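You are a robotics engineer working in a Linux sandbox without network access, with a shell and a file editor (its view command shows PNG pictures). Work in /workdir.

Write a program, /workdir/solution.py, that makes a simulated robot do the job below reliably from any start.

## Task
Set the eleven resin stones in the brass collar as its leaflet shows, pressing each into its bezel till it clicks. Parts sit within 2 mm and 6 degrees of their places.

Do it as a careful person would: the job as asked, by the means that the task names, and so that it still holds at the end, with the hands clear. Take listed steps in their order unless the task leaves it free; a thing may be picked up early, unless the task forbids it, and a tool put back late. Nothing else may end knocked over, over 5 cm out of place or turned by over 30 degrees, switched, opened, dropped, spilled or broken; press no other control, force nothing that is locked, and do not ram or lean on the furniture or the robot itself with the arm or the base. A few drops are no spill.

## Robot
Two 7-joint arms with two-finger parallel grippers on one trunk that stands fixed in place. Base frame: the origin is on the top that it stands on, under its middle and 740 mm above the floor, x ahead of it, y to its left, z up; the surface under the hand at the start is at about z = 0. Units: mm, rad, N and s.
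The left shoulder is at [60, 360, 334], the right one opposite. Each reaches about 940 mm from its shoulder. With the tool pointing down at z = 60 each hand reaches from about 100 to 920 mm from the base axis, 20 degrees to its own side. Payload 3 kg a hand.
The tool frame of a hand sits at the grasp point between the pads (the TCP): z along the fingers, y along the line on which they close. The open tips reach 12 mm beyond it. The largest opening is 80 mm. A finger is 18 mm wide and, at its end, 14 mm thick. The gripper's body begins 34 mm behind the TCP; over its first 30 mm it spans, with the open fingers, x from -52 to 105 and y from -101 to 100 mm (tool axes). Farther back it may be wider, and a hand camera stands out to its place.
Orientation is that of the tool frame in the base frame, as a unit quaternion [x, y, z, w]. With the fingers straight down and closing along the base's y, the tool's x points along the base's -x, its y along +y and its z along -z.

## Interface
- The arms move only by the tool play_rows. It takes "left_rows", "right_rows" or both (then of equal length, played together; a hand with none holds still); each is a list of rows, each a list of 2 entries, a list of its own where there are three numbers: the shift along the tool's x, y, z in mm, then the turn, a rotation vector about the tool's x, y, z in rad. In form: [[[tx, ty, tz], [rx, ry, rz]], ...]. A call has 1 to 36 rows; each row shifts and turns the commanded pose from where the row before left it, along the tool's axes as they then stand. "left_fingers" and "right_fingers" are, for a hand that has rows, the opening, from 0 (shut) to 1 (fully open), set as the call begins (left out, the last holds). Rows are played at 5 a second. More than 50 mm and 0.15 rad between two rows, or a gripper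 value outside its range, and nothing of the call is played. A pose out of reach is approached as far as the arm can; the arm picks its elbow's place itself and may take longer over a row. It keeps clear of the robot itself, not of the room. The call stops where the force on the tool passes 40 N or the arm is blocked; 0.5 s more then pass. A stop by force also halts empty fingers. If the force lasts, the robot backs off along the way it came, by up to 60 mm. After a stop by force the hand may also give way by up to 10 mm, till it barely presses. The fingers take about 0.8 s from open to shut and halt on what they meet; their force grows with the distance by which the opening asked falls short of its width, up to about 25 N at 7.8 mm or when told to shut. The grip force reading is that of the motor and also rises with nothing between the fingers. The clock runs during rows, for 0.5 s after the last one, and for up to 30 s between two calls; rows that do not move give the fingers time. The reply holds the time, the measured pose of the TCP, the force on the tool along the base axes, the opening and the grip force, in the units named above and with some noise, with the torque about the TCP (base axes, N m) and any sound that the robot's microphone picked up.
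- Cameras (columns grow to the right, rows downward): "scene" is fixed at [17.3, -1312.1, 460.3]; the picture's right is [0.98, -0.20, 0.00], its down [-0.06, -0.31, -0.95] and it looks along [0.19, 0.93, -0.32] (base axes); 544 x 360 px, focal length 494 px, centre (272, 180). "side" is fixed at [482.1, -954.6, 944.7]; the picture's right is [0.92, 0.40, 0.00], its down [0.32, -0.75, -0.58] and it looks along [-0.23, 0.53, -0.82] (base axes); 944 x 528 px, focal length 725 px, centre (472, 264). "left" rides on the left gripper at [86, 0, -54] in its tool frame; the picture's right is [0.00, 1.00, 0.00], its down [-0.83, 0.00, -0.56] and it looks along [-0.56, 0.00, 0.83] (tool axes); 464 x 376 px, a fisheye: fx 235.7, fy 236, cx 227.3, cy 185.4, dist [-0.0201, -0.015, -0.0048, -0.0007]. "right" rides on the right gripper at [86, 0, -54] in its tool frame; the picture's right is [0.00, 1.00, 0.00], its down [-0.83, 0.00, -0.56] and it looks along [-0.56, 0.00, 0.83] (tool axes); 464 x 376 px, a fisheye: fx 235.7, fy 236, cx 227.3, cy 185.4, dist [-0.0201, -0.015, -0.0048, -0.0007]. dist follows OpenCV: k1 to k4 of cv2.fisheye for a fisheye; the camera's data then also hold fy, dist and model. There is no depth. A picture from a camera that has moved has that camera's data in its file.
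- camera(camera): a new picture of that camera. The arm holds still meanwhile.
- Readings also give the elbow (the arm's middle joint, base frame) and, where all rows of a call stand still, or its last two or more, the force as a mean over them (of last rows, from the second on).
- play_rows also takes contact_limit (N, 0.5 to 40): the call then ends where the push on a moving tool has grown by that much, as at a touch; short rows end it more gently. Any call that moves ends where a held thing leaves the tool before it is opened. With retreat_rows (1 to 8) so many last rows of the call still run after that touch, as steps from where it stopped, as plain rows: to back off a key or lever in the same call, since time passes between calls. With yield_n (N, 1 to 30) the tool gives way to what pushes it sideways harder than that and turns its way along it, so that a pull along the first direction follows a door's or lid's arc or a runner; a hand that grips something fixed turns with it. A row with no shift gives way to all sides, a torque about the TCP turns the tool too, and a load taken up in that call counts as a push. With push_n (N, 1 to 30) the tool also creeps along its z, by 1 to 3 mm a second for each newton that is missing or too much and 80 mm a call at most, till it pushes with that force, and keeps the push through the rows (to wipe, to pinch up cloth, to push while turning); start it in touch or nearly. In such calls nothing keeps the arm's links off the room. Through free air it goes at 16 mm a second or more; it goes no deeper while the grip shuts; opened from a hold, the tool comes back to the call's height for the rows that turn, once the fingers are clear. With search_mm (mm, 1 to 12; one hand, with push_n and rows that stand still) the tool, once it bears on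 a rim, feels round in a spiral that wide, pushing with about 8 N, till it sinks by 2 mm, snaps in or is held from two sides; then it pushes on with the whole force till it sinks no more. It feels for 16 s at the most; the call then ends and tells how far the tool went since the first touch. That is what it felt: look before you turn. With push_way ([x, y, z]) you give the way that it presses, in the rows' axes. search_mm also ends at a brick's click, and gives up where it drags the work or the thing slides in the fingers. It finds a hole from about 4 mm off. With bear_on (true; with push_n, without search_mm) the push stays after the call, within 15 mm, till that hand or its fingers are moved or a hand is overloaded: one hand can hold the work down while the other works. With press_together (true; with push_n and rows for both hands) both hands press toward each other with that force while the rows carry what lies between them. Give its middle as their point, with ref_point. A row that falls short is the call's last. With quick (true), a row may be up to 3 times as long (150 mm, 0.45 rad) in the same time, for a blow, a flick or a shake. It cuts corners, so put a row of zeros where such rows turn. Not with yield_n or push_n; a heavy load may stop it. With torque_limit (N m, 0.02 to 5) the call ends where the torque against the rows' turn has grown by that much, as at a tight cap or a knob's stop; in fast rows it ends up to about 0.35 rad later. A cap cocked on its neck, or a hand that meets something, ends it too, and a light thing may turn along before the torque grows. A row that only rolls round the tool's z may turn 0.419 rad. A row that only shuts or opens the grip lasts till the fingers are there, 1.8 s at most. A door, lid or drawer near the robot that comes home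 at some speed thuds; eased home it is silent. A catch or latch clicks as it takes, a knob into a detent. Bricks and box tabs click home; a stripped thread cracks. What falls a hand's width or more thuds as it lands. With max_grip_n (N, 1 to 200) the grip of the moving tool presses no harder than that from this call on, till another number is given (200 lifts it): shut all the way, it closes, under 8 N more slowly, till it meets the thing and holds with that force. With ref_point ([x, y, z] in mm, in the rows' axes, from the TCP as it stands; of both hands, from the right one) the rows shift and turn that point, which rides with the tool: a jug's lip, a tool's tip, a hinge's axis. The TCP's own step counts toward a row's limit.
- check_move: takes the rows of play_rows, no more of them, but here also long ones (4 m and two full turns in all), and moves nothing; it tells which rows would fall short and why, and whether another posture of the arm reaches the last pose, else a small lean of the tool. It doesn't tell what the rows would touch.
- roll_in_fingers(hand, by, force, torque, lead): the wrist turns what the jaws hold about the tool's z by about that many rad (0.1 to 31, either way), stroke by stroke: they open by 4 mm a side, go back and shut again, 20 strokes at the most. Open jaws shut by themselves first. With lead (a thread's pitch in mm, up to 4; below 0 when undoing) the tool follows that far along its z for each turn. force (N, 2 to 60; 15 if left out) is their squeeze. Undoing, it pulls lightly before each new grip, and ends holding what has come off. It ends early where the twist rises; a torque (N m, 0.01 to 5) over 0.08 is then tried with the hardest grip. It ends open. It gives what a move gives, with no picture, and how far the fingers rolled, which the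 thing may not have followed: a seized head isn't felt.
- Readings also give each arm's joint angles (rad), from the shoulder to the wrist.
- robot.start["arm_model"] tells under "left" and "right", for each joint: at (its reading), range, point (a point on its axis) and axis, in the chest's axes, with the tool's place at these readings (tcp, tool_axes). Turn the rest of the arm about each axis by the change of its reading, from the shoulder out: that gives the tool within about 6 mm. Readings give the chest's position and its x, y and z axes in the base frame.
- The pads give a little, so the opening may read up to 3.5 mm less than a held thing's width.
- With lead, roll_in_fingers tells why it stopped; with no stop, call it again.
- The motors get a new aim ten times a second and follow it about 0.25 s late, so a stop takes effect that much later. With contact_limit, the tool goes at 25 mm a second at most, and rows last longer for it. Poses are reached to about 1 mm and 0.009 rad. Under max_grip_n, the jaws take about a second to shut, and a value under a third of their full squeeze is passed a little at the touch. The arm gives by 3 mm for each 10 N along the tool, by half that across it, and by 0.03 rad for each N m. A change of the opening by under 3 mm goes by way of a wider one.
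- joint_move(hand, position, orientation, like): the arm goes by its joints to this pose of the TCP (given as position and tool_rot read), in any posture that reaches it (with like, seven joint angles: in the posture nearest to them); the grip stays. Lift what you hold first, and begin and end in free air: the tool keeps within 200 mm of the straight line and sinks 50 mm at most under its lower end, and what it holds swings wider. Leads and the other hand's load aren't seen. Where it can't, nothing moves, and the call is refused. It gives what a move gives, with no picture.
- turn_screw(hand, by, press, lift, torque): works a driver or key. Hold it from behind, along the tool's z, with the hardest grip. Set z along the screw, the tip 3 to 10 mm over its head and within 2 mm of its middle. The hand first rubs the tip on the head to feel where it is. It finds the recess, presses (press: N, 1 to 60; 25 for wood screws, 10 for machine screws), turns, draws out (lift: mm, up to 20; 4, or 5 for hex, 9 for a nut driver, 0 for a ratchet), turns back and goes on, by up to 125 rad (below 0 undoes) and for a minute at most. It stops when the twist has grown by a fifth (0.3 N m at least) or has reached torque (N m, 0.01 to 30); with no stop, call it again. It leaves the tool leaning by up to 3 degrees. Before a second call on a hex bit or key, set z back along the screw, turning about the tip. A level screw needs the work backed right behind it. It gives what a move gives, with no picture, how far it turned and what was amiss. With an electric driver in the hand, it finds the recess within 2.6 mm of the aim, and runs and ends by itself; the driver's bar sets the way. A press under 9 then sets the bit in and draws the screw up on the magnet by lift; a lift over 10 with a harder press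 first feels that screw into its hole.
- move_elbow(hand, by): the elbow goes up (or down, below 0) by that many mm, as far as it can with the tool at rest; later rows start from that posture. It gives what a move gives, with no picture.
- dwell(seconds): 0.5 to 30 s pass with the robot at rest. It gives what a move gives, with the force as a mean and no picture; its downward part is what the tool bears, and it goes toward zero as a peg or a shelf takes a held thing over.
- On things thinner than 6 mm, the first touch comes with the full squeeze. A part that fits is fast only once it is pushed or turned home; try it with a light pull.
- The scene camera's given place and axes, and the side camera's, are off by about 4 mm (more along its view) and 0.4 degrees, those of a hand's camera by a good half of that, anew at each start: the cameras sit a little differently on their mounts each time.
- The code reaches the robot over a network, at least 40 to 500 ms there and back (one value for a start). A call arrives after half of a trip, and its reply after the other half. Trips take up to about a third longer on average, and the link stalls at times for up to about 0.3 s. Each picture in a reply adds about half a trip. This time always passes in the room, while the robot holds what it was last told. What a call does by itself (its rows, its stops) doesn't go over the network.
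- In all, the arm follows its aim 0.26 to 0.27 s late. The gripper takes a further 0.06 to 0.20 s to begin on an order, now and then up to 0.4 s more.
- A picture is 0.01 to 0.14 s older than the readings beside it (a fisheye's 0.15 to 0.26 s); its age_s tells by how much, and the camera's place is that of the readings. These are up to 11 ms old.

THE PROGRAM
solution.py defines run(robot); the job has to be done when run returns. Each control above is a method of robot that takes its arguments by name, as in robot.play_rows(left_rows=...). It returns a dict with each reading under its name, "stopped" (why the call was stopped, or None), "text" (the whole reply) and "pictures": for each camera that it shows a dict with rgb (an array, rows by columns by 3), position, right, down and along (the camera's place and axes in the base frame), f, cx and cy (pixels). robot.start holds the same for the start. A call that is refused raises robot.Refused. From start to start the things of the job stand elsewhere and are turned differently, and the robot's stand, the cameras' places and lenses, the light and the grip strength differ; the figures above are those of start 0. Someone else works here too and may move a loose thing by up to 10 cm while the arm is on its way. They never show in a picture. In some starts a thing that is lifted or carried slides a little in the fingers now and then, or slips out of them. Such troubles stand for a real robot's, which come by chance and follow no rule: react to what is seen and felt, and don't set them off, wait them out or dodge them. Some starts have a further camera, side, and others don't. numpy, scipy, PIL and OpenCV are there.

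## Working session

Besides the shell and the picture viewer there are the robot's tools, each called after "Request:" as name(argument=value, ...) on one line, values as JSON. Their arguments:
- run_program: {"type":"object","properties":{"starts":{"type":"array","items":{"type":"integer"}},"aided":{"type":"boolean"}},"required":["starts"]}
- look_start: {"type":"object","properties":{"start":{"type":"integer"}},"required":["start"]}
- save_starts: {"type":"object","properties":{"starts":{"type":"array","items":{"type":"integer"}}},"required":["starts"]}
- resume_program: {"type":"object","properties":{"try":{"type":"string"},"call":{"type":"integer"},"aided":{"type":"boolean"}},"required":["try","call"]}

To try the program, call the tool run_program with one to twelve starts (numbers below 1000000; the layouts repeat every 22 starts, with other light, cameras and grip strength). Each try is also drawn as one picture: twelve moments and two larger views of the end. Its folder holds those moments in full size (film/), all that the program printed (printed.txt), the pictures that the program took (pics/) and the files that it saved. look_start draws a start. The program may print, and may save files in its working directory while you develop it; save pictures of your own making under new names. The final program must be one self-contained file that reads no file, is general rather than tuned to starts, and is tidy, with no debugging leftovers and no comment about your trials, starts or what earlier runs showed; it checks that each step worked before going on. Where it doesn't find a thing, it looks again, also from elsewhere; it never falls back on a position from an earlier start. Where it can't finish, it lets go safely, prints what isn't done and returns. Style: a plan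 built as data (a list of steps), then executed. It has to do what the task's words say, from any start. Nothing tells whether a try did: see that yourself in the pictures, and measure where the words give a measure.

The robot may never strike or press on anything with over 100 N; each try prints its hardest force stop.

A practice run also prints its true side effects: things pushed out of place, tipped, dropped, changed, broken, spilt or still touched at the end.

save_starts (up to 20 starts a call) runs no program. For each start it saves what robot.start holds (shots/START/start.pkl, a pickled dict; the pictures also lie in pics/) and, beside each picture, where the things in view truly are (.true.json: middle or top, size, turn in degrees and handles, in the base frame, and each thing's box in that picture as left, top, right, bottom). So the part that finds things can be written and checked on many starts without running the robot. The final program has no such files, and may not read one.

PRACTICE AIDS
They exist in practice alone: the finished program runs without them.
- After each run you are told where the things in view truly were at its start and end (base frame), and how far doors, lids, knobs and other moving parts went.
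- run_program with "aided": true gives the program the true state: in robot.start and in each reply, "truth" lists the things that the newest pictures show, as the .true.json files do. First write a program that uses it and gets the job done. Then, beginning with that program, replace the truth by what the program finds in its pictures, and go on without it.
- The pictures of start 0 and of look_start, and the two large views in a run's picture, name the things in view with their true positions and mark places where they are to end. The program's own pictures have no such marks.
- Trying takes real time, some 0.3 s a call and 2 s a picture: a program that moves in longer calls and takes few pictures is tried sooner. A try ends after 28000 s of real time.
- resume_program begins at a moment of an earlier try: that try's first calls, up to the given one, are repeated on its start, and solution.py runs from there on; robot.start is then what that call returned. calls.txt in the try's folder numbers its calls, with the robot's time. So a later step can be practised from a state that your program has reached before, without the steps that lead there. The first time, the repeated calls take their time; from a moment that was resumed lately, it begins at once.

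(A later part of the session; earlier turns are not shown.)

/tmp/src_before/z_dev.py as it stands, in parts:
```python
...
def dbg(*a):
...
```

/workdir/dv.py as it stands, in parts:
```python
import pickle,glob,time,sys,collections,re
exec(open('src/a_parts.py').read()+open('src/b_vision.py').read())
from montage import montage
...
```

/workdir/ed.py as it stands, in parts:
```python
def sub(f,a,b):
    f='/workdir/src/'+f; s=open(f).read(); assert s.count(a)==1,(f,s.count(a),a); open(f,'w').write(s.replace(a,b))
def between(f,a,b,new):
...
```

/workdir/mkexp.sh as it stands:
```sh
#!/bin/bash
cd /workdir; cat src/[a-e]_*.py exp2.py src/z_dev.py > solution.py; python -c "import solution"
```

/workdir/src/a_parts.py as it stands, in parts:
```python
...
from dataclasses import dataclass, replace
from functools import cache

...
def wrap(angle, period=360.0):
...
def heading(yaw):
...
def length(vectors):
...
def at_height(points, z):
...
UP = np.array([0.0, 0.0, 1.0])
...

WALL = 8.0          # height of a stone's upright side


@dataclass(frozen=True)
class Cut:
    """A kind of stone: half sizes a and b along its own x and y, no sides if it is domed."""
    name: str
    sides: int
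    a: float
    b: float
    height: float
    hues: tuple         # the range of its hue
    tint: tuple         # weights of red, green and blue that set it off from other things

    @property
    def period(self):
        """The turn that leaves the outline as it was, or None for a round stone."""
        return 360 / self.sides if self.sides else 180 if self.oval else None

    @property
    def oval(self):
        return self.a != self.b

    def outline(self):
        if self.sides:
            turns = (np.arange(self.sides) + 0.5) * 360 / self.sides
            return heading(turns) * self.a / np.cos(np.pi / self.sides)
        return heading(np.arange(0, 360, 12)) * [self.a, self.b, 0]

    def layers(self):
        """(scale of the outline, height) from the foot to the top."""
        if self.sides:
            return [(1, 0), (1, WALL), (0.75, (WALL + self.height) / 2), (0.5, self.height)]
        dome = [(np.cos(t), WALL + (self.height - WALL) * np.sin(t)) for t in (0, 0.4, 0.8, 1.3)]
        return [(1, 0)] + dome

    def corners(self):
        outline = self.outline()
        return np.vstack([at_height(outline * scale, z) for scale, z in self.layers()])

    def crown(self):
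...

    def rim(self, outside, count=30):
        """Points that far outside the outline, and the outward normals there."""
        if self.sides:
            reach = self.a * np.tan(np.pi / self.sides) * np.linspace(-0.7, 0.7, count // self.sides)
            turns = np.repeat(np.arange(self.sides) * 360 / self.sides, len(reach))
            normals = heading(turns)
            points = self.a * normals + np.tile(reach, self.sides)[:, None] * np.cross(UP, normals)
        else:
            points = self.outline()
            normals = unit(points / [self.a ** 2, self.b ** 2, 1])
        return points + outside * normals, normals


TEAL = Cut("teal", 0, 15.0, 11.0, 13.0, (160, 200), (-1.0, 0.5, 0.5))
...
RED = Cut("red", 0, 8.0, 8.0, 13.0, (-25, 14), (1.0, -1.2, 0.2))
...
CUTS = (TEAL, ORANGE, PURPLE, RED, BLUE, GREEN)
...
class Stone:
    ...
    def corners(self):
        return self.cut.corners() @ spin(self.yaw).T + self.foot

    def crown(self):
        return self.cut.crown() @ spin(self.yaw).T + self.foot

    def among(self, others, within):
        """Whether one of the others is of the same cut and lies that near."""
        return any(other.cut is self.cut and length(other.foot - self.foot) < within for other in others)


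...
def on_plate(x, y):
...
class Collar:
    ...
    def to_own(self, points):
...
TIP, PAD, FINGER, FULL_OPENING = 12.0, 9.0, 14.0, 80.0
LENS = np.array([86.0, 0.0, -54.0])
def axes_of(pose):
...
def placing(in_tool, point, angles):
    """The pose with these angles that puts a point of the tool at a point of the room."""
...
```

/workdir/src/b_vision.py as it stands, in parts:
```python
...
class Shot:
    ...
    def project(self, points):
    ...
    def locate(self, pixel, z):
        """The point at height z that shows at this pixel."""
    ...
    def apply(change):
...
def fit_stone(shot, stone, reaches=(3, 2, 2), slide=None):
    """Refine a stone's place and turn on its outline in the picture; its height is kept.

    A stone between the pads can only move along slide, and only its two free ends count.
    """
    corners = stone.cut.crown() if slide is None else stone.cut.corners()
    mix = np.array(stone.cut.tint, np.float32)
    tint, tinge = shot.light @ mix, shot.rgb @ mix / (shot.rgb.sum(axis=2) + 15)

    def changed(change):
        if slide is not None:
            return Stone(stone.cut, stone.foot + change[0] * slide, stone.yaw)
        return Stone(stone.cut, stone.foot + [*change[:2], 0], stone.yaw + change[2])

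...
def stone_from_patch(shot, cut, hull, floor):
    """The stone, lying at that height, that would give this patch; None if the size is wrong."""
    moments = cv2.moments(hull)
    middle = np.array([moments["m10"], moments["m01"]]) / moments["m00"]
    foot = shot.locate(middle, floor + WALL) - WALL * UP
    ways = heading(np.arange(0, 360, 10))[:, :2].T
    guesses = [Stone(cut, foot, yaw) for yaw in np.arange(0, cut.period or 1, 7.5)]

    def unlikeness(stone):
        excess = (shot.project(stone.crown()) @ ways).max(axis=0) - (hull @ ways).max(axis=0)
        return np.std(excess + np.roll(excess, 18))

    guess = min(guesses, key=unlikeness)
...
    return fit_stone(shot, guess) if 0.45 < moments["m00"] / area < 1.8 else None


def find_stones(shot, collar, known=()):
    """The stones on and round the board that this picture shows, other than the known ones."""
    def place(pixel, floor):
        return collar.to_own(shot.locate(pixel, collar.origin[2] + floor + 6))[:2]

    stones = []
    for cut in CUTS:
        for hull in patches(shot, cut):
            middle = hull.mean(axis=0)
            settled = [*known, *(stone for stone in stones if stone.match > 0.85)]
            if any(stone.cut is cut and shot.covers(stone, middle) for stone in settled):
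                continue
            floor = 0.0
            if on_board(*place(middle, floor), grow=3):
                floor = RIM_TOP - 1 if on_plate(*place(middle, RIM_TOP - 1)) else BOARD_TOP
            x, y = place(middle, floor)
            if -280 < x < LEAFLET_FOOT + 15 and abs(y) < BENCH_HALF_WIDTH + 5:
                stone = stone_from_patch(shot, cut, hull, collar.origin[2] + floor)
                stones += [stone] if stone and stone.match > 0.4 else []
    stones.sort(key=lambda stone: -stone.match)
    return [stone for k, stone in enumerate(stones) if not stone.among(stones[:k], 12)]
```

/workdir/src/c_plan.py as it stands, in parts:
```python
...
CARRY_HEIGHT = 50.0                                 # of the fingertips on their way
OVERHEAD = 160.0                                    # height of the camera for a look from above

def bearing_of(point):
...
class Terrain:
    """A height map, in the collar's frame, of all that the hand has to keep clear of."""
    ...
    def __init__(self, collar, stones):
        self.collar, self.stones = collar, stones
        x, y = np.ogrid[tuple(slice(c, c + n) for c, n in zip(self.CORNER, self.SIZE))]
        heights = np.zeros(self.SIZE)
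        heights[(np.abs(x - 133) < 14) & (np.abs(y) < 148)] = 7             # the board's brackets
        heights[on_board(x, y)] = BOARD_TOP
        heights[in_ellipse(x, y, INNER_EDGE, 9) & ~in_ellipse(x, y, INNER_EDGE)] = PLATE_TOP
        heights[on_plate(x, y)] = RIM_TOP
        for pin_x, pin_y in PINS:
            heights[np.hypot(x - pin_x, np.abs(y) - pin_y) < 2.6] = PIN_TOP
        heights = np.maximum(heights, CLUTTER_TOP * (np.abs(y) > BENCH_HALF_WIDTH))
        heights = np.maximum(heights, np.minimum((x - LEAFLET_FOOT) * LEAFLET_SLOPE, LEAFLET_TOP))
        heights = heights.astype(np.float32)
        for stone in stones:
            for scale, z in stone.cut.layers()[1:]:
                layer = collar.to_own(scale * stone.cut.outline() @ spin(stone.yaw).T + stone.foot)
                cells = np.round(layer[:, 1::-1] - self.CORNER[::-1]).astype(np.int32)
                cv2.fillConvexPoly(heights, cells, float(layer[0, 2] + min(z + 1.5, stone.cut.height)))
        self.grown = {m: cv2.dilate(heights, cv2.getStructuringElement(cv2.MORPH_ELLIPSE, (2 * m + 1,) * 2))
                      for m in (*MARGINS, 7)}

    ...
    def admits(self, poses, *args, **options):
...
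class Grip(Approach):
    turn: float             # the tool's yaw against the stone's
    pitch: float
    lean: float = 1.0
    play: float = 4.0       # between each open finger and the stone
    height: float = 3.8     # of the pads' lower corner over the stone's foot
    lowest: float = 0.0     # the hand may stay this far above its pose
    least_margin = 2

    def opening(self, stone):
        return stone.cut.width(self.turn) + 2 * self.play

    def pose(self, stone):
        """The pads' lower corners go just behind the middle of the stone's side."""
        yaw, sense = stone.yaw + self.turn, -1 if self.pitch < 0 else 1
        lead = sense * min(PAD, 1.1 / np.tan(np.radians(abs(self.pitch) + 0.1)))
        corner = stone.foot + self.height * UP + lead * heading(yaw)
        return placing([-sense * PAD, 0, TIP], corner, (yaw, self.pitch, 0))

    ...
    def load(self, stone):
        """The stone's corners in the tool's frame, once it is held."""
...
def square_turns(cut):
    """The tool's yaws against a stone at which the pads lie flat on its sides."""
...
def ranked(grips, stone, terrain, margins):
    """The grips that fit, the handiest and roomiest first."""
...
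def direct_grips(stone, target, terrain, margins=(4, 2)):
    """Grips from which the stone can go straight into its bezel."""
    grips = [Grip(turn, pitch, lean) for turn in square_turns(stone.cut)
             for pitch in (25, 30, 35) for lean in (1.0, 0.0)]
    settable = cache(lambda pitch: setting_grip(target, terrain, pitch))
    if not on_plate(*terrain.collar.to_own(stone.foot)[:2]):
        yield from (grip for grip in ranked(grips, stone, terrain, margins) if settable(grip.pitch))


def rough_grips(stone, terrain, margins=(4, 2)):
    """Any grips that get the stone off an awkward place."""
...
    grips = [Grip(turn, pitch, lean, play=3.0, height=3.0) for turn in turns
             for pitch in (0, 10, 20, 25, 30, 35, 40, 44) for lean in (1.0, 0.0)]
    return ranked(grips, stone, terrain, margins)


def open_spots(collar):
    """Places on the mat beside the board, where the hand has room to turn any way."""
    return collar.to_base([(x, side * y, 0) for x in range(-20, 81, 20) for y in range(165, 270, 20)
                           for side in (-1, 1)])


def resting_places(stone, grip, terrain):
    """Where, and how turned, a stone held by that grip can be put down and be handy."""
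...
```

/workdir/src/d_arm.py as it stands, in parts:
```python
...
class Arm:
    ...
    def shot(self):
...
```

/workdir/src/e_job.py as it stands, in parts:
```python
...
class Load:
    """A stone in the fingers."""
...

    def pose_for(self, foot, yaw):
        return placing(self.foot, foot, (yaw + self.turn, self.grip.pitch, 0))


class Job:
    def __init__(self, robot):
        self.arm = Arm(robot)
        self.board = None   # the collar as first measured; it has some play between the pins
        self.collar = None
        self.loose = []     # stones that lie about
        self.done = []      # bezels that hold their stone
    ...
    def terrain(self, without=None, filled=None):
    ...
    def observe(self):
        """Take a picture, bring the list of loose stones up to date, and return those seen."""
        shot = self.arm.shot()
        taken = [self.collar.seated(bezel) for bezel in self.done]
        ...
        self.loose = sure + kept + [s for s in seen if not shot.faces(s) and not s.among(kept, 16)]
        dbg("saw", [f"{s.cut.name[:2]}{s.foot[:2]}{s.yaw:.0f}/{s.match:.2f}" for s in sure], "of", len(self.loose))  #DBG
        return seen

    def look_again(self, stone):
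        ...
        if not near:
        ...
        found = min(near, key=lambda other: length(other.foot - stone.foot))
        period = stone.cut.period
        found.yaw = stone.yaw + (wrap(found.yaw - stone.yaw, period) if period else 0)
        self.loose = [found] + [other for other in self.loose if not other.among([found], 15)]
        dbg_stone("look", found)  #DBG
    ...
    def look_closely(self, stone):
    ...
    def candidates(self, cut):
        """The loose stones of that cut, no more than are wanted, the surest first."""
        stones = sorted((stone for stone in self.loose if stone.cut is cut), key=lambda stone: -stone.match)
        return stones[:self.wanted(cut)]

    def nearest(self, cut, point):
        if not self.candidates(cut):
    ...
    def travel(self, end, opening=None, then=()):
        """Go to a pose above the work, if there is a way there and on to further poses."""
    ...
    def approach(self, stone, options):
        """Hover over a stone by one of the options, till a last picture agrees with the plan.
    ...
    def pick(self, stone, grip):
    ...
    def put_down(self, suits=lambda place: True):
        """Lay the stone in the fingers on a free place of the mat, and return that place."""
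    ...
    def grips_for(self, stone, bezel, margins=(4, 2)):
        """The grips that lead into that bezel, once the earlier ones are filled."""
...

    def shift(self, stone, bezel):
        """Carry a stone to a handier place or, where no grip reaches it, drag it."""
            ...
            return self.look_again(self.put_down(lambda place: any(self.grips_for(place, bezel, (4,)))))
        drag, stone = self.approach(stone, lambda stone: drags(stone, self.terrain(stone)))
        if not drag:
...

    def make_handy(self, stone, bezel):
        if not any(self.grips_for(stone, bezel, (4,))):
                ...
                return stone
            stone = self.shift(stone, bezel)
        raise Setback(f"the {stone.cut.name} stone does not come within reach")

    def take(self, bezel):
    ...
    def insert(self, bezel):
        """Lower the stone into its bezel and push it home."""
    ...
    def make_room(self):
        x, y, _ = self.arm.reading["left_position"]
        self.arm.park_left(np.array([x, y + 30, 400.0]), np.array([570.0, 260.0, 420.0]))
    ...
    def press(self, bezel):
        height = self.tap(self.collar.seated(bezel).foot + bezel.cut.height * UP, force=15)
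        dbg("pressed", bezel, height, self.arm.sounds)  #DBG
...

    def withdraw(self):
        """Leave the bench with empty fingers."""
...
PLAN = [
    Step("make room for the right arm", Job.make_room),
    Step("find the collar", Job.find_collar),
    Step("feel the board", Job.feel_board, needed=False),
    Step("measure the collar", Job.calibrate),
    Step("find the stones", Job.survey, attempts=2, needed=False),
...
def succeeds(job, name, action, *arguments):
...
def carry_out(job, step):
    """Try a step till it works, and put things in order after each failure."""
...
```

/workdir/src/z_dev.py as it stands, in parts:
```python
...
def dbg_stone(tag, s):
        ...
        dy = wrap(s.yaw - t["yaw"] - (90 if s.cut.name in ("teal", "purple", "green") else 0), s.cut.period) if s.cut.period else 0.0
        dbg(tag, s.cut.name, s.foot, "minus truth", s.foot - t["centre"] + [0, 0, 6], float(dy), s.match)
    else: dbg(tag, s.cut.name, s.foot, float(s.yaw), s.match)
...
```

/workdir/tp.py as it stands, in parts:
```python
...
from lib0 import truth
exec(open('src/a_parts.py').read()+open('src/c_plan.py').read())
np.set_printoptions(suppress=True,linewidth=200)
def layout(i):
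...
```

```bash
cd /workdir && export OMP_NUM_THREADS=1 && cp -r src /tmp/src_pre_posture && python - <<'E'
from ed import *
between('a_parts.py','WALL = 8.0','    def rim(self','''WALL = 8.0          # height of a stone's upright side
UPRIGHT, ON_SIDE, UPSIDE_DOWN = 0, 90, 180


@dataclass(frozen=True)
class Cut:
    """A kind of stone: half sizes a and b along its own x and y, no sides if it is domed."""
    name: str
    sides: int
    a: float
    b: float
    thickness: float
    hues: tuple         # the range of its hue
    tint: tuple         # weights of red, green and blue that set it off from other things
    lie: int = UPRIGHT  # its turn about its own x

    @property
    def oval(self):
        return self.a != self.b

    @property
    def period(self):
        """The turn that leaves the outline as it was, or None for a round stone."""
        if self.lie == ON_SIDE:
            return 360
        return 360 / self.sides if self.sides else 180 if self.oval else None

    @property
    def height(self):
        return self.corners[:, 2].max()

    def outline(self):
        if self.sides:
            turns = (np.arange(self.sides) + 0.5) * 360 / self.sides + 90 * (self.lie == ON_SIDE)
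            return heading(turns) * self.a / np.cos(np.pi / self.sides)
        return heading(np.arange(0, 360, 12)) * [self.a, self.b, 0]

    @cached_property
    def corners(self):
        """Points that span the stone, taken from the spot on the ground under its middle."""
        slope = np.array([0, 0.4, 0.8, 1.45])
        layers = [(1, 0), (0.5, 1)] if self.sides else zip(np.cos(slope), np.sin(slope))
        layers = [(1, 0)] + [(scale, WALL + share * (self.thickness - WALL)) for scale, share in layers]
        points = np.vstack([at_height(scale * self.outline(), z - self.thickness / 2) for scale, z in layers])
        points = Rotation.from_euler("x", self.lie, degrees=True).apply(points)
        return points - points[:, 2].min() * UP

    @cached_property
    def crown(self):
        """The corners of the part that shows its colour: upright faces mostly mirror the ground."""
        return at_height(self.corners, np.maximum(self.corners[:, 2], 0.55 * self.height))

    def width(self, yaw):
        """Width between fingers whose tool is turned by yaw against the stone."""
        return np.ptp(self.corners @ heading(yaw + 90))

''')
sub('a_parts.py','from functools import cache','from functools import cache, cached_property')
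sub('a_parts.py','self.cut.corners() @','self.cut.corners @')
sub('a_parts.py','self.cut.crown() @','self.cut.crown @')
sub('a_parts.py','''        return any(other.cut is self.cut and length(other.foot - self.foot) < within for other in others)''','''        return any(other.cut.name == self.cut.name and length(other.foot - self.foot) < within
                   for other in others)''')
sub('b_vision.py','stone.cut.crown() if slide is None else stone.cut.corners()','stone.cut.crown if slide is None else stone.cut.corners')
sub('b_vision.py','stone.cut is cut and shot.covers','stone.cut.name == cut.name and shot.covers')
sub('b_vision.py','''    foot = shot.locate(middle, floor + WALL) - WALL * UP''','''    foot = shot.locate(middle, floor + 0.62 * cut.height) - 0.62 * cut.height * UP''')
between('c_plan.py','            for scale, z in stone.cut.layers()[1:]:','        self.grown','''            corners = collar.to_own(stone.corners())
            cells = np.round(corners[:, 1::-1] - self.CORNER[::-1]).astype(np.int32)
            for level in corners[:, 2].max() - np.array([5.1, 3.4, 1.7]):
                cv2.fillConvexPoly(heights, cv2.convexHull(cells[corners[:, 2] > level]), level + 1.7)
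''')
sub('c_plan.py','''    lowest: float = 0.0     # the hand may stay this far above its pose
''','''    lowest: float = 0.0     # the hand may stay this far above its pose
    tip_to: float = None    # the pitch at which the stone is put down again, to turn it over
''')
between('c_plan.py','        """The pads\' lower corners go just','        corner = stone.foot','''        """The pads' lower corners go just behind the stone's middle; to tip it, their ends over it."""
        yaw, sense, pitch = stone.yaw + self.turn, -1 if self.pitch < 0 else 1, np.radians(abs(self.pitch))
        lead = sense * (min(PAD, 1.1 / np.tan(pitch + 0.01)) if self.tip_to is None else PAD * np.cos(pitch))
''')
sub('c_plan.py','''    if not on_plate(*terrain.collar.to_own(stone.foot)[:2]):''','''    if stone.cut.lie == UPRIGHT and not on_plate(*terrain.collar.to_own(stone.foot)[:2]):''')
sub('c_plan.py','''    turns = np.arange(-180.0, 180.0, 90.0) if stone.cut.oval else square_turns(stone.cut)
''','''    either_way = stone.cut.oval or stone.cut.lie == ON_SIDE
    turns = np.arange(-180.0, 180.0, 90.0) if either_way else square_turns(stone.cut)
''')
sub('c_plan.py','''def open_spots(collar):''','''def tipping_grip(cut, turn, pitch, tip_to):
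    height = max(1.5, cut.height / 2 - 2.5 - PAD * np.sin(np.radians(abs(pitch))))
    return Grip(turn, pitch, lean=0.0, height=height, tip_to=tip_to)


def tipping_grips(stone, terrain, margins=(4, 2)):
    """Grips that turn a stone from its top onto its side, or from its side onto its foot."""
    forward, back = TIPPING, TIPPING[::-1]
    if stone.cut.lie == ON_SIDE:
        ways = [(90, *forward), (90, -10, forward[1]), (-90, *back), (-90, 28, back[1])]
    else:
        turns = (-90, 90) if stone.cut.oval else square_turns(stone.cut)
        ways = [(turn, *pitches) for turn in turns for pitches in (forward, back)]
    return ranked([tipping_grip(stone.cut, *way) for way in ways], stone, terrain, margins)


def open_spots(collar):''')
sub('c_plan.py','''OVERHEAD = 160.0 ''','''TIPPING = (-32.0, 49.0)                             # the pitches between which a stone is tipped
OVERHEAD = 160.0 ''')
sub('e_job.py','''if stone.cut is cut), key=''','''if stone.cut.name == cut.name), key=''')
sub('e_job.py','''    def pose_for(self, foot, yaw):
        return placing(self.foot, foot, (yaw + self.turn, self.grip.pitch, 0))
''','''    def pose_for(self, foot, yaw):
        return placing(self.foot, foot, (yaw + self.turn, self.grip.pitch, 0))

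    def tipped(self):
        """The load as it will lie once the hand has gone to its other pitch."""
        cut, pitch = replace(self.cut, lie=self.cut.lie - 90), self.grip.tip_to
        grip = tipping_grip(cut, 90 * np.sign(self.grip.pitch), pitch, pitch)
        pose = grip.pose(Stone(cut, np.zeros(3), 0.0))
        return Load(cut, grip, -pose[:3] @ axes_of(pose), grip.turn)
''')
sub('e_job.py','''    def make_handy(self''','''    def turn_over(self, stone):
        """Give a stone that is not upright a quarter turn, or carry it to where there is room for that."""
        grip, stone = self.approach(stone, lambda stone: tipping_grips(stone, self.terrain(stone)))
        if not grip:
            return self.shift(stone, lambda place: any(tipping_grips(place, self.terrain(), (4,))))
        self.pick(stone, grip)
        self.load = self.load.tipped()
        return self.look_closely(self.put_down())

    def make_handy(self''')
between('e_job.py','    def shift(self, stone, bezel):','        drag, stone = self.approach','''    def shift(self, stone, suits):
        """Carry a stone to a place that suits or, where no grip reaches it, drag it."""
        grip, stone = self.approach(stone, lambda stone: rough_grips(stone, self.terrain(stone)))
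        if grip:
            self.pick(stone, grip)
            return self.look_again(self.put_down(suits))
''')
sub('e_job.py','''                return stone
            stone = self.shift(stone, bezel)
''','''                return stone
            stone = self.improve(stone, bezel)
''')
sub('e_job.py','''                break
            stone = self.shift(stone, bezel)
''','''                break
            stone = self.improve(stone, bezel)
''')
sub('e_job.py','''    def make_handy(self''','''    def improve(self, stone, bezel):
        if stone.cut.lie != UPRIGHT:
            return self.turn_over(stone)
        return self.shift(stone, lambda place: any(self.grips_for(place, bezel, (4,))))

    def make_handy(self''')
sub('e_job.py','bezel.cut.height * UP, force=15','bezel.cut.thickness * UP, force=15')
E
cat > /tmp/t1.py <<'E'
import sys; sys.argv=['x']; sys.path.insert(0,'/workdir'); __name__='b'; exec(open('tp.py').read())
for c in CUTS: print(c.name,[ (l,round(replace(c,lie=l).height,1),round(replace(c,lie=l).width(0),1),round(replace(c,lie=l).width(90),1)) for l in (0,90,180)])
for lay in (0,3):
  c,S=layout(lay); T=Terrain(c,S)
  for cut in (RED,TEAL):
    for lie in (90,180):
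      k=replace(cut,lie=lie); n=0; tot=0
      for sp in open_spots(c)[::5]:
        for yaw in range(0,360,60):
            s=Stone(k,sp,yaw); tot+=1; n+=any(tipping_grips(s,T))
      k2=replace(cut,lie=lie-90)
      r=[sum(1 for _ in itertools.islice(resting_places(Stone(k2,open_spots(c)[0],0),tipping_grip(k2,90,p,p),T),200)) for p in TIPPING]
      print(lay,cut.name,lie,n,tot,r)
E
python /tmp/t1.py
```

```text
teal [(0, np.float64(13.0), np.float64(21.9), np.float64(30.0)), (90, np.float64(21.9), np.float64(13.0), np.float64(30.0)), (180, np.float64(13.0), np.float64(21.9), np.float64(30.0))]
orange [(0, np.float64(12.0), np.float64(18.0), np.float64(18.0)), (90, np.float64(18.0), np.float64(12.0), np.float64(18.0)), (180, np.float64(12.0), np.float64(18.0), np.float64(18.0))]
purple [(0, np.float64(13.0), np.float64(15.9), np.float64(23.0)), (90, np.float64(15.9), np.float64(13.0), np.float64(23.0)), (180, np.float64(13.0), np.float64(15.9), np.float64(23.0))]
red [(0, np.float64(13.0), np.float64(15.9), np.float64(16.0)), (90, np.float64(15.9), np.float64(13.0), np.float64(16.0)), (180, np.float64(13.0), np.float64(15.9), np.float64(16.0))]
blue [(0, np.float64(13.0), np.float64(20.9), np.float64(21.0)), (90, np.float64(20.9), np.float64(13.0), np.float64(21.0)), (180, np.float64(13.0), np.float64(20.9), np.float64(21.0))]
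green [(0, np.float64(12.0), np.float64(24.0), np.float64(20.8)), (90, np.float64(20.8), np.float64(12.0), np.float64(24.0)), (180, np.float64(12.0), np.float64(24.0), np.float64(20.8))]
0 red 90 44 90 [127, 59]
0 red 180 84 90 [127, 59]
0 teal 90 39 90 [114, 56]
0 teal 180 36 90 [129, 58]
3 red 90 51 90 [84, 80]
3 red 180 84 90 [85, 83]
3 teal 90 50 90 [81, 72]
3 teal 180 40 90 [89, 77]
```

```bash
cd /workdir && export OMP_NUM_THREADS=1 && python - <<'E'
from ed import *
sub('e_job.py','''        cut, pitch = replace(self.cut, lie=self.cut.lie - 90), self.grip.tip_to
        grip = tipping_grip(cut, 90 * np.sign(self.grip.pitch), pitch, pitch)''','''        cut, pitch = self.cut.lying(self.cut.lie - 90), self.grip.tip_to
        grip = tipping_grip(cut, 90 * np.sign(pitch), pitch, pitch)''')
sub('a_parts.py','''    @property
    def oval(self):''','''    @cache
    def lying(self, lie):
        return replace(self, lie=lie)

    @property
    def oval(self):''')
between('b_vision.py','    guess = min(guesses, key=unlikeness)','def find_stones','''    guess = min(guesses, key=unlikeness)
    area = cv2.contourArea(cv2.convexHull(shot.project(guess.crown()).astype(np.float32)))
    if not 0.45 < moments["m00"] / area < 1.8:
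        return None
    turns = (0, 180) if cut.lie == ON_SIDE else (0,)
    fits = [fit_stone(shot, replace(guess, yaw=guess.yaw + turn)) for turn in turns]
    return max(fits, key=lambda stone: stone.match)


def likeliest_stone(shot, cut, hull, floor):
    """The upright stone that gives this patch, unless one on its side fits clearly better."""
    stone = stone_from_patch(shot, cut, hull, floor)
    match = stone.match if stone else 0.0
    toppled = stone_from_patch(shot, cut.lying(ON_SIDE), hull, floor) if match < 0.85 else None
    if toppled and toppled.match > max(0.6, match + 0.12):
        return toppled
    return stone if match > 0.4 else None


''')
sub('b_vision.py','''                stone = stone_from_patch(shot, cut, hull, collar.origin[2] + floor)
                stones += [stone] if stone and stone.match > 0.4 else []''','''                stone = likeliest_stone(shot, cut, hull, collar.origin[2] + floor)
                stones += [stone] if stone else []''')
sub('e_job.py','''        period = stone.cut.period
        found.yaw = stone.yaw + (wrap(found.yaw - stone.yaw, period) if period else 0)
''','''        period = found.cut.period
        found.yaw = stone.yaw + (wrap(found.yaw - stone.yaw, period) if period else 0)
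''')
sub('e_job.py','''{s.cut.name[:2]}{s.foot[:2]}''','''{s.cut.name[:2]}{s.cut.lie or ''}{s.foot[:2]}''')
sub('z_dev.py','''        dbg(tag, s.cut.name, s.foot, "minus truth", s.foot - t["centre"] + [0, 0, 6], float(dy), s.match)''','''        dbg(tag, s.cut.name, s.foot, "minus truth", s.foot - t["centre"] + [0, 0, 6], float(dy), s.match, *(["lie", s.cut.lie, "tilt", t["tilt"]] if s.cut.lie or t["tilt"] > 4 else []))''')
E
cat > exp2.py <<'E'


def run(robot):
    job = Job(robot); arm = job.arm
    for step in PLAN[:5]:
        carry_out(job, step)
    def true_of(stone):
        T = [t for t in _TRUTH["now"] if t["name"].endswith("stone") and stone.cut.name in t["name"]]
        return min(T, key=lambda t: length(np.array(t["centre"]) - stone.foot)) if T else {"tilt": -1}
    forced = {}
    again = Job.look_again
    def look_again(self, stone):
        found = again(self, stone)
        if true_of(found)["tilt"] > 150: found.cut = found.cut.lying(180)
        if forced.get("flip") and found.cut.lie == 90: found.yaw += 180
        return found
    Job.look_again = look_again
    def views(stone):
        for twist, off, h in ((0, 0, 160), (50, 0, 160), (0, 55, 150), (-60, 70, 150), (30, 120, 170)):
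            b = bearing_of(stone.foot) + twist
            pose = placing(LENS, np.r_[(stone.foot - off * heading(b))[:2], h], (b, 25, 0))
            if job.terrain().admits(pose, arm.gap, 4) and job.travel(pose):
                arm.shot(); dbg("VIEW", stone.cut.name, len(_PICS) - 1, true_of(stone))
    order = CUTS if robot.start["left_position"][2] % 2 < 1 else CUTS[::-1]
    for cut in order:
        try:
            stone = max(job.candidates(cut), key=lambda s: s.foot[0])
            for n in range(4):
                stone = job.look_closely(stone)
                if n < 2 and stone.cut.lie != 180:      # knock it over on purpose
                    forced["flip"] = True
                    def options(s):
                        if s.cut.lie == 90: return tipping_grips(s, job.terrain(s))
                        turns = (-90, 90) if s.cut.oval else square_turns(s.cut)
                        return ranked([tipping_grip(s.cut, t, *p) for t in turns for p in (TIPPING, TIPPING[::-1])], s, job.terrain(s), (4, 2))
                    for _ in range(2):
                        grip, stone = job.approach(job.look_again(stone), options)
                        if grip: break
                        stone = job.shift(stone, lambda place: any(options(place)))
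                    forced["flip"] = False
                    lie = stone.cut.lie
                    job.pick(stone, grip)
                    job.load = replace(job.load, cut=cut.lying(180 if lie == 0 else 270)).tipped()
                    stone = job.look_closely(job.put_down())
                elif stone.cut.lie:
                    lie = stone.cut.lie
                    for _ in range(3):
                        if stone.cut.lie == lie: stone = job.turn_over(stone)
                dbg("EXP", cut.name, n, "lie", stone.cut.lie, "true", true_of(stone)["tilt"])
                if n < 2: views(stone)
        except Setback as e:
            print(cut.name, e); dbg("SETBACK", e); forced["flip"] = False; succeeds(job, "recover", Job.recover)
    succeeds(job, "withdraw", Job.withdraw)
E
./mkexp.sh && echo ok
```

```text
ok
```

Request:
run_program(starts=[28], aided=true)

```text
start 28: the program ran to its end; ended at 325 s after 237 calls; force stops 0; side effects: none; picture: runs/026_start28/film.png
truly, at the start (base frame, mm): oval teal stone middle [362.0, -638.0, 6.0], turned -40.0 degrees; square orange stone middle [147.0, -230.0, 6.0], turned -84.0 degrees; square orange stone middle [309.0, -591.0, 6.0], turned -143.0 degrees; oval purple stone middle [334.0, -541.0, 6.0], turned -53.0 degrees; oval purple stone middle [248.0, -216.0, 6.0], turned -170.0 degrees; round red stone middle [205.0, -519.0, 6.0], turned -114.0 degrees; round red stone middle [402.0, -192.0, 6.0], turned -74.0 degrees; round blue stone middle [180.0, -349.0, 6.0], turned -100.0 degrees; round blue stone middle [179.0, -578.0, 6.0], turned -110.0 degrees; six-sided green stone middle [354.0, -236.0, 6.0], turned -63.0 degrees; six-sided green stone middle [290.0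, -163.0, 6.0], turned -51.0 degrees; vial stopper middle [95.0, -814.0, 9.0], turned 90.0 degrees; orange bead vial middle [170.0, -785.0, 23.0], turned -90.0 degrees; vial stopper middle [95.0, -870.0, 9.0], turned 90.0 degrees; green bead vial middle [170.0, -845.0, 23.0], turned -90.0 degrees; teal bead vial middle [230.0, -785.0, 23.0], turned -90.0 degrees
truly, at the end (base frame, mm): oval teal stone middle [362.0, -638.0, 6.0], turned -40.0 degrees; square orange stone middle [147.0, -230.0, 6.0], turned -84.0 degrees; square orange stone middle [309.0, -591.0, 6.0], turned -143.0 degrees; oval purple stone middle [334.0, -541.0, 6.0], turned -53.0 degrees; oval purple stone middle [248.0, -216.0, 6.0], turned -170.0 degrees; round red stone middle [205.0, -519.0, 6.0], turned -114.0 degrees; round red stone middle [355.0, -146.0, 6.0], turned -76.0 degrees; round blue stone middle [300.0, -224.0, 6.0], turned -123.0 degrees; round blue stone middle [179.0, -578.0, 6.0], turned -110.0 degrees; six-sided green stone middle [357.0, -220.0, 11.0], turned -45.0 degrees; six-sided green stone middle [278.0, -144.0, 6.0], turned -15.0 degrees; comb bar middle [365.0, -50.0, 10.0], turned -90.0 degrees; loom cheek middle [264.0, -14.0, 26.0], turned -86.0 degrees; brass collar middle [358.0, -390.0, 23.0], turned -90.0 degrees; warp roller middle [373.0, 10.0, 12.0], turned -90.0 degrees; loom cheek middle [206.0, -14.0, 26.0], turned -94.0 degrees
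Traceback (most recent call last):
  File "solution.py", line 1654, in run
    try: _run(_Proxy(robot))
         ~~~~^^^^^^^^^^^^^^^
  File "solution.py", line 1602, in run
    job.pick(stone, grip)
    ~~~~~~~~^^^^^^^^^^^^^
  File "solution.py", line 1203, in pick
    self.grasp(stone, grip)
    ~~~~~~~~~~^^^^^^^^^^^^^
  File "solution.py", line 1179, in grasp
    arm, pose = self.arm, grip.pose(stone)
                          ^^^^^^^^^
AttributeError: 'NoneType' object has no attribute 'pose'
```

```bash
cd /workdir && sed -n '/find the stones/,$p' runs/026_start28/log.txt | grep -v -E "^saw|rows=1 t|picture" | sed -E "s/'name': //; s/'size.*'yaw'/yaw/" | cut -c1-200 | sed -n 4,175p
```

```text
  #43 rows=8 t51 [ 364.2 -220.1  207.5   -0.1   25.1   -0.1] F[0.2 0.7 0.5] g79.6 q3 0.1 
  #47 rows=7 t55 [ 373.2 -228.8   67.4   23.    25.2   -0.3] F[ 0.5  0.1 -0.6] g79.6 q3 0.1 
look green [ 352.8 -236.     1.2] minus truth [-1.2 -0.   1.2] -0.00 1.00
look green [ 352.8 -236.1    1.2] minus truth [-1.2 -0.1  1.2] -0.03 1.00
  #53 rows=11 fingers=0.36 t62 [ 360.1 -227.7   66.6   57.    48.9    0.1] F[-0.  -0.2  0. ] g29.1 q3 0.2 
look green [ 352.8 -235.9    1.2] minus truth [-1.2  0.1  1.2] 0.32 1.00
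WAY Grip(turn=np.float64(30.0), pitch=49.0, lean=0.0, play=4.0, height=1.5, lowest=0.0, tip_to=-32.0)
  #56 rows=3 t66 [ 358.3 -227.7   31.4   57.4   49.2    0.1] F[0.2 0.  0.4] g29.1 q3 0.2 
  #57 rows=8 contact_limit=5 t68 [ 357.5 -227.6   16.4   57.4   49.2    0.1] F[ 0.   0.1 -0.3] g29.1 q3 0.2 
  #58 rows=4 fingers=0.0 t70 [ 357.6 -227.6   16.5   57.4   49.2    0.1] F[ 0.1 -0.1  0. ] g19.5 q3 0.2 
  #59 rows=6 t71 [ 356.9 -228.7   68.4   57.3   49.1    0.2] F[-0.6 -0.3 -0.8] g19.5 q3 0.2 
  #61 rows=22 t78 [ 333.5 -225.7   64.7    5.7  -32.2    0. ] F[-0.3  0.4  0.2] g19.5 q3 -1.2 
  #64 rows=4 t82 [ 331.6 -226.5   29.1    5.7  -32.2    0. ] F[-0.1  0.4  0.6] g19.5 q3 -1.0 
  #65 rows=13 contact_limit=3 t84 [ 333.5 -225.6   23.2    5.8  -31.9    0.3] F[ 0.2 -0.7  1.1] g19.5 q3 -1.0 stopped in row 8 (right hand): the force on the tool changed by as much as was asked; the 
  #66 rows=4 fingers=0.4 t85 [ 333.5 -225.6   23.2    5.8  -31.9    0.3] F[0.2 0.1 0.1] g31.6 q3 -1.0 
  #67 rows=5 t87 [ 333.1 -224.8   67.     5.8  -31.8    0.3] F[ 0.6  0.6 -0.3] g31.6 q3 -1.2 
  #69 rows=14 t91 [ 360.8 -216.    69.1   25.9   25.2   -0.2] F[ 0.1  0.1 -0.3] g31.6 q3 -1.1 
look green [ 320.4 -231.2    1.2] minus truth [-1.6 -0.2  1.2] 0.55 1.00 lie 0 tilt 180
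EXP green 0 lie 180 true 180
  #73 rows=4 t94 [ 371.5 -206.8   75.1   26.3   25.1   -0.2] F[-0.2  0.1  0.2] g31.6 q3 -1.1 
VIEW green 14 {'six-sided green stone', 'centre': [322.0, -231.0, 6.0], yaw: -23.0, 'tilt': 180, 'foot_top_z': [0.0, 12.0]}
  #77 rows=10 t98 [ 332.1 -177.2   75.6   76.2   24.9    0.2] F[-0.1  0.6 -0.1] g31.6 q3 -1.2 
VIEW green 15 {'six-sided green stone', 'centre': [322.0, -231.0, 6.0], yaw: -23.0, 'tilt': 180, 'foot_top_z': [0.0, 12.0]}
  #81 rows=10 t102 [ 321.1 -231.8   64.1   26.4   24.9   -0.2] F[ 0.3  0.  -0.2] g31.6 q3 -1.2 
VIEW green 16 {'six-sided green stone', 'centre': [322.0, -231.0, 6.0], yaw: -23.0, 'tilt': 180, 'foot_top_z': [0.0, 12.0]}
  #85 rows=11 t106 [ 307.8 -223.6   64.9  -33.6   25.2   -0. ] F[0.1 0.2 0.1] g31.6 q3 -1.3 
VIEW green 17 {'six-sided green stone', 'centre': [322.0, -231.0, 6.0], yaw: -23.0, 'tilt': 180, 'foot_top_z': [0.0, 12.0]}
  #89 rows=15 t110 [ 283.6 -284.2   84.2   56.1   24.8   -0. ] F[-0.3  0.1  0. ] g31.6 q3 -1.7 
VIEW green 18 {'six-sided green stone', 'centre': [322.0, -231.0, 6.0], yaw: -23.0, 'tilt': 180, 'foot_top_z': [0.0, 12.0]}
  #93 rows=7 t114 [ 340.3 -220.9   69.6   26.1   25.1    0.1] F[ 0.4  0.4 -0.2] g31.6 q3 -1.1 
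look green [ 320.9 -231.1    1.2] minus truth [-1.1 -0.1  1.2] -0.51 1.00 lie 0 tilt 180
  #97 rows=18 fingers=0.36 t120 [ 317.2 -228.1   64.7  -23.2  -32.    -0.1] F[-0.2  0.4 -0.8] g28.7 q3 -0.9 
look green [ 316.  -228.8    1.2] minus truth [-6.   2.2  1.2] 6.67 0.54 lie 0 tilt 180
  #101 rows=24 fingers=0.36 t128 [ 321.2 -223.4   67.9   43.6   49.1   -0.3] F[-0.4  0.2  0.4] g28.7 q3 -0.9 
look green [ 320.5 -231.3    1.2] minus truth [-1.5 -0.3  1.2] 0.93 1.00 lie 0 tilt 180
  #105 rows=23 fingers=0.36 t136 [ 316.4 -231.6   67.7  -22.1  -31.8    0.2] F[-0.5 -0.8  0.6] g28.7 q3 -0.9 
look green [ 316.5 -230.     1.2] minus truth [-5.5  1.   1.2] 0.22 0.54 lie 0 tilt 180
  #109 rows=4 fingers=0.36 t140 [ 310.  -227.6   66.6  -22.7  -32.3    0.1] F[-0.5  0.  -0.1] g28.7 q3 -0.9 
look green [ 316.9 -229.7    1.2] minus truth [-5.1  1.3  1.2] 2.73 0.52 lie 0 tilt 180
WAY Grip(turn=np.float64(-90.0), pitch=-32.0, lean=0.0, play=4.0, height=1.5, lowest=0.0, tip_to=49.0)
  #112 rows=2 t142 [ 311.3 -227.5   28.7  -20.3  -31.6   -0.2] F[ 0.9  0.  -0.3] g28.7 q3 -0.8 
  #113 rows=2 t143 [ 309.8 -226.5   31.1  -20.5  -32.2    0.1] F[ 0.7  0.4 -0.2] g28.7 q3 -0.8 
  #114 rows=2 t144 [ 310.8 -227.9   32.7  -20.3  -32.2    0.2] F[0.2 0.2 0.5] g28.7 q3 -0.8 
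  #115 rows=2 t145 [ 311.1 -227.8   31.9  -20.4  -32.1   -0.4] F[0.3 0.3 0.7] g28.7 q3 -0.8 
  #116 rows=8 contact_limit=5 t147 [ 309.4 -225.8   18.9  -20.   -31.9   -0. ] F[0.5 0.6 0.5] g28.7 q3 -0.8 
  #117 rows=2 t148 [ 310.8 -227.4   18.   -20.   -31.9   -0. ] F[-0.2 -0.4 -0.8] g28.7 q3 -0.8 
  #118 rows=4 fingers=0.0 t150 [ 310.8 -227.3   18.2  -20.5  -32.    -0. ] F[0.1 0.1 0.7] g19.6 q3 -0.8 
  #119 rows=5 t152 [ 310.2 -225.2   66.   -20.5  -32.    -0. ] F[ 0.1 -0.1  0.1] g19.6 q3 -0.9 
  #121 rows=23 t157 [ 366.1 -221.2   64.9   44.3   48.8    0.4] F[-0.2 -0.3 -0.1] g19.6 q3 -0.9 
  #124 rows=4 t160 [ 365.1 -218.7   27.7   44.4   49.    -0.2] F[0.  0.5 0. ] g19.6 q3 -0.8 
  #125 rows=13 contact_limit=3 t162 [ 366.1 -219.1   25.5   44.4   49.    -0.2] F[-0.3  0.2  0.2] g19.6 q3 -0.8 stopped in row 5 (right hand): the force on the tool changed by as much as was asked; th
  #126 rows=4 fingers=0.4 t164 [ 366.6 -218.2   25.6   44.4   49.    -0.2] F[-0.   0.   0.1] g31.7 q3 -0.8 
  #127 rows=5 t165 [ 368.6 -218.1   66.5   44.4   49.    -0.2] F[-0.1 -0.5  0. ] g31.7 q3 -0.9 
  #129 rows=9 t168 [ 379.4 -215.3   69.8   24.2   25.3   -0.1] F[ 0.   0.4 -0.3] g31.7 q3 -1.0 
look green [ 355.3 -219.9    1.2] minus truth [-1.7  0.1 -3.8] -88.38 0.85 lie 90 tilt 90
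EXP green 1 lie 90 true 90
  #133 rows=4 t171 [ 406.  -194.3   73.9   25.    24.9    0.2] F[0.1 0.3 0. ] g31.7 q3 -1.0 
VIEW green 26 {'six-sided green stone', 'centre': [357.0, -220.0, 11.0], yaw: -45.0, 'tilt': 90, 'foot_top_z': [-5.0, 26.0]}
  #137 rows=10 t175 [ 368.6 -169.9   74.8   75.6   25.1   -0.1] F[-0.1  0.2  0.1] g31.7 q3 -1.0 
VIEW green 27 {'six-sided green stone', 'centre': [357.0, -220.0, 11.0], yaw: -45.0, 'tilt': 90, 'foot_top_z': [-5.0, 26.0]}
  #141 rows=10 t179 [ 353.8 -219.7   64.6   25.7   24.9   -0.1] F[ 0.1 -0.3 -0.1] g31.7 q3 -1.1 
VIEW green 28 {'six-sided green stone', 'centre': [357.0, -220.0, 11.0], yaw: -45.0, 'tilt': 90, 'foot_top_z': [-5.0, 26.0]}
  #145 rows=11 t183 [ 344.8 -210.6   64.4  -34.8   25.2   -0. ] F[ 0.2 -0.  -0.2] g31.7 q3 -1.1 
VIEW green 29 {'six-sided green stone', 'centre': [357.0, -220.0, 11.0], yaw: -45.0, 'tilt': 90, 'foot_top_z': [-5.0, 26.0]}
  #149 rows=15 t188 [ 315.8 -273.2   85.1   55.4   24.6    0. ] F[-0.3 -0.1  0.1] g31.7 q3 -1.6 
VIEW green 30 {'six-sided green stone', 'centre': [357.0, -220.0, 11.0], yaw: -45.0, 'tilt': 90, 'foot_top_z': [-5.0, 26.0]}
  #153 rows=7 t191 [ 377.1 -211.9   69.7   25.5   25.1   -0. ] F[0.6 0.3 0.1] g31.7 q3 -1.0 
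look green [ 355.1 -219.9    1.2] minus truth [-1.9  0.1 -3.8] -88.85 0.85 lie 90 tilt 90
  #157 rows=10 fingers=0.4 t196 [ 354.5 -219.4   65.    46.    -9.9    0.1] F[-0.1  0.  -0.1] g31.7 q3 -0.4 
look green [ 357.9 -216.9    1.2] minus truth [ 0.9  3.1 -3.8] -0.51 0.50 lie 0 tilt 90
  #161 rows=19 fingers=0.36 t202 [ 352.4 -212.6   65.5  -45.5  -32.2    0.4] F[ 0.2 -0.3  0.2] g28.5 q3 -0.7 
look green [ 354.4 -219.9    1.2] minus truth [-2.6  0.1 -3.8] -89.62 0.69 lie 90 tilt 90
  #165 rows=19 fingers=0.4 t211 [ 354.4 -223.5   64.5   45.6   -9.8    0.1] F[-0.3  0.2  0.4] g31.7 q3 -1.1 
look green [ 288.6 -166.6    1.2] minus truth [-1.4 -3.6  1.2] 3.76 0.56
  #168 check right hand would fall short: row 12 (row 12: the arm would meet the robot's body; short by 16.0 mm and 0.0 rad; another posture of the arm reaches the last pose)
  #169 check right hand would fall short: row 12 (row 12: the arm would meet the robot's body; short by 24.0 mm and 0.0 rad; another posture of the arm reaches the last pose)
  #170 check right hand would fall short: row 12 (row 12: the arm would meet the robot's body; short by 22.0 mm and 0.0 rad; another posture of the arm reaches the last pose)
  #172 rows=11 fingers=0.34 t217 [ 293.7 -144.4   67.6   72.9   25.     0.1] F[0.1 0.2 0. ] g26.4 q3 -1.2 
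look green [ 288.1 -163.     1.2] minus truth [-1.9 -0.   1.2] -0.21 1.00
WAY Grip(turn=np.float64(90.0), pitch=25, lean=1.0, play=3.0, height=3.0, lowest=0.0, tip_to=None)
  #175 rows=3 t220 [ 290.3 -158.3   31.6   68.7   25.     0. ] F[0.2 0.3 0.3] g26.4 q3 -1.1 
  #176 rows=2 t221 [ 290.6 -157.2   32.8   68.7   24.9   -0. ] F[-0.8 -0.1  0. ] g26.4 q3 -1.1 
  #177 rows=9 contact_limit=5 t224 [ 288.1 -164.2   19.4   68.7   25.     0. ] F[-1.   0.8  0.7] g26.4 q3 -1.0 
  #178 rows=4 fingers=0.0 t225 [ 288.1 -164.2   19.3   68.7   25.     0. ] F[-0.  0.  0.] g19.6 q3 -1.0 
  #179 rows=6 t227 [ 295.1 -142.1   67.5   68.8   25.     0.1] F[ 0.5 -0.3  0.3] g19.6 q3 -1.2 
  #181 rows=8 t230 [ 274.4 -125.1   65.5  104.4   25.1   -0. ] F[ 0.3  0.1 -0.1] g19.6 q3 -1.2 
  #184 rows=4 t233 [ 278.1 -141.4   28.7  104.5   25.1    0.3] F[-0.4  0.   0.7] g19.6 q3 -1.0 
  #185 rows=14 contact_limit=3 t236 [ 278.9 -146.1   19.4  104.5   24.7   -0.1] F[-1.1  0.   0.9] g19.6 q3 -0.9 stopped in row 13 (right hand): the force on the tool changed by as much as was asked; t
  #186 rows=4 fingers=0.34 t238 [ 278.9 -146.1   19.4  104.5   24.7   -0.1] F[0.1 0.1 0.1] g26.6 q3 -0.9 
  #187 rows=6 t240 [ 274.8 -125.8   65.9  104.5   24.7   -0.1] F[-0.4  0.1  1.4] g26.6 q3 -1.2 
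look green [ 276.9 -144.     1.2] minus truth [-1.1 -0.   1.2] -0.68 0.96
EXP green 2 lie 0 true 0
  #191 rows=11 t245 [ 292.5 -126.    70.    45.    24.9   -0.3] F[-0.3 -0.1 -0.2] g26.6 q3 -1.2 
look green [ 276.9 -144.5    1.2] minus truth [-1.1 -0.5  1.2] -0.79 0.96
EXP green 3 lie 0 true 0
  #195 rows=11 t249 [ 214.2 -346.2   56.6    4.7   45.3    0.3] F[-0.2 -0.6 -0.2] g26.6 q3 -1.2 
look blue [ 178.6 -349.1    1.2] minus truth [-1.4 -0.1  1.2] 0.00 1.00
look blue [ 178.6 -349.     1.2] minus truth [-1.4  0.   1.2] 0.00 1.00
  #201 rows=8 fingers=1.0 t266 [ 229.  -315.6   68.2  -24.6   39.9   -0.3] F[ 0.  -0.2 -0. ] g79.8 q3 -1.4 
look blue [ 178.4 -349.2    1.2] minus truth [-1.6 -0.2  1.2] 0.00 1.00
WAY Drag(offset=array([ 22. ,  46. ,  27.9, -24.7,  40. ,   0. ]), shift=array([16.6, 61.8,  0. ]), height=np.float64(12.963564955187943), lean=1.0)
  #204 rows=6 t270 [ 201.2 -304.3   34.5  -24.6   39.9    0.2] F[-1.2 -0.3  0. ] g79.8 q3 -1.2 
  #205 rows=2 t271 [ 200.9 -302.3   31.9  -24.6   39.9    0.2] F[-0.4  0.5  0.2] g79.8 q3 -1.2 
  #206 rows=2 t272 [ 200.8 -302.3   31.9  -24.6   39.9    0.2] F[-0.3  0.   0.2] g79.8 q3 -1.2 
  #207 rows=2 t273 [ 200.3 -304.1   32.5  -24.9   40.1   -0.1] F[ 0.1  0.  -0.4] g79.8 q3 -1.2 
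  #208 rows=2 t274 [ 200.8 -303.1   32.7  -24.9   40.1   -0.1] F[ 0.4  0.4 -0.4] g79.8 q3 -1.2 
  #209 rows=21 contact_limit=2 t277 [ 200.7 -303.4   27.   -24.4   40.    -0.3] F[-0.4  1.4  0.8] g79.3 q3 -1.1 stopped in row 15 (right hand): the force on the tool changed by as much as was asked; t
  #210 rows=4 push_n=6.0 t279 [ 200.8 -303.4   26.5  -24.5   40.2   -0.6] F[-0.3  1.2  5.2] g79.2 q3 -1.1 
  #211 rows=13 push_n=6.0 t282 [ 204.9 -288.8   26.6  -24.4   40.2   -0.6] F[-0.3 -1.9  5.4] g79.8 q3 -1.1 
  #212 rows=13 push_n=6.0 t285 [ 209.5 -272.3   26.4  -24.3   40.2   -0.8] F[-0.6 -1.8  5.2] g79.8 q3 -1.1 
  #213 rows=13 push_n=6.0 t288 [ 212.8 -257.2   26.6  -24.8   39.8   -0.7] F[-0.7 -2.3  4.8] g80.0 q3 -1.1 
  #214 rows=13 push_n=6.0 t291 [ 217.6 -241.7   26.8  -24.3   40.4   -0.3] F[-0.5 -1.3  4.8] g79.6 q3 -1.1 
  #215 rows=6 t293 [ 247.1 -255.5   63.5  -24.2   40.4   -0.1] F[-0.1  0.5  0.9] g79.5 q3 -1.3 
look blue [ 195.4 -288.3    1.2] minus truth [-1.6 -0.3  1.2] 0.00 0.98
look blue [ 195.4 -288.3    1.2] minus truth [-1.6 -0.3  1.2] 0.00 0.96
  #221 rows=16 fingers=0.34 t301 [ 208.7 -247.9   67.9   72.8   39.7   -0.1] F[-0.1  0.1  0.1] g27.3 q3 -1.3 
look blue [ 195.5 -287.9    1.2] minus truth [-1.5  0.1  1.2] 0.00 1.00
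WAY Grip(turn=np.float64(70.0), pitch=40, lean=1.0, play=3.0, height=3.0, lowest=0.0, tip_to=None)
  #224 rows=3 t305 [ 199.7 -275.    34.    73.3   40.2   -0.2] F[ 0.2  1.2 -0.4] g27.3 q3 -1.1 
  #225 rows=11 contact_limit=5 t308 [ 196.3 -285.7   19.7   72.8   40.2   -0.1] F[ 0.2 -0.3  0. ] g27.3 q3 -0.9 
  #226 rows=4 fingers=0.0 t309 [ 196.3 -285.7   19.7   72.8   40.2   -0.1] F[0.1 0.1 0. ] g18.5 q3 -0.9 
  #227 rows=7 t311 [ 209.3 -248.7   67.3   72.7   40.    -0.1] F[ 0.2  0.2 -0.8] g18.5 q3 -1.3 
  #229 rows=7 t314 [ 325.7 -192.4   65.1   49.5   39.9    0. ] F[ 0.4  0.6 -0.2] g18.5 q3 -1.1 
  #232 rows=5 t318 [ 305.1 -219.    29.4   49.6   39.8   -0.1] F[-0.6  0.  -0.6] g18.5 q3 -1.0 
  #233 rows=14 contact_limit=3 t321 [ 301.3 -222.6   19.3   49.    40.1    0.4] F[ 0.2 -1.   1.1] g18.9 q3 -1.0 stopped in row 13 (right hand): the force on the tool changed by as much as was asked; t
  #234 rows=4 fingers=0.34 t322 [ 301.4 -222.1   19.6   49.    40.1    0.4] F[0.  0.  0.3] g26.7 q3 -1.0 
  #235 rows=7 t324 [ 327.2 -192.3   65.8   49.    40.1    0.4] F[-0.7 -0.3  0.4] g26.7 q3 -1.1 
look blue [ 298.5 -224.     1.2] minus truth [-1.5 -0.   1.2] 0.00 1.00
Traceback (most recent call last):
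  File "solution.py", line 1654, in run
    try: _run(_Proxy(robot))
         ~~~~^^^^^^^^^^^^^^^
  File "solution.py", line 1602, in run
    job.pick(stone, grip)
    ~~~~~~~~^^^^^^^^^^^^^
  File "solution.py", line 1203, in pick
    self.grasp(stone, grip)
    ~~~~~~~~~~^^^^^^^^^^^^^
  File "solution.py", line 1179, in grasp
    arm, pose = self.arm, grip.pose(stone)
                          ^^^^^^^^^
AttributeError: 'NoneType' object has no attribute 'pose'

real time 236
```

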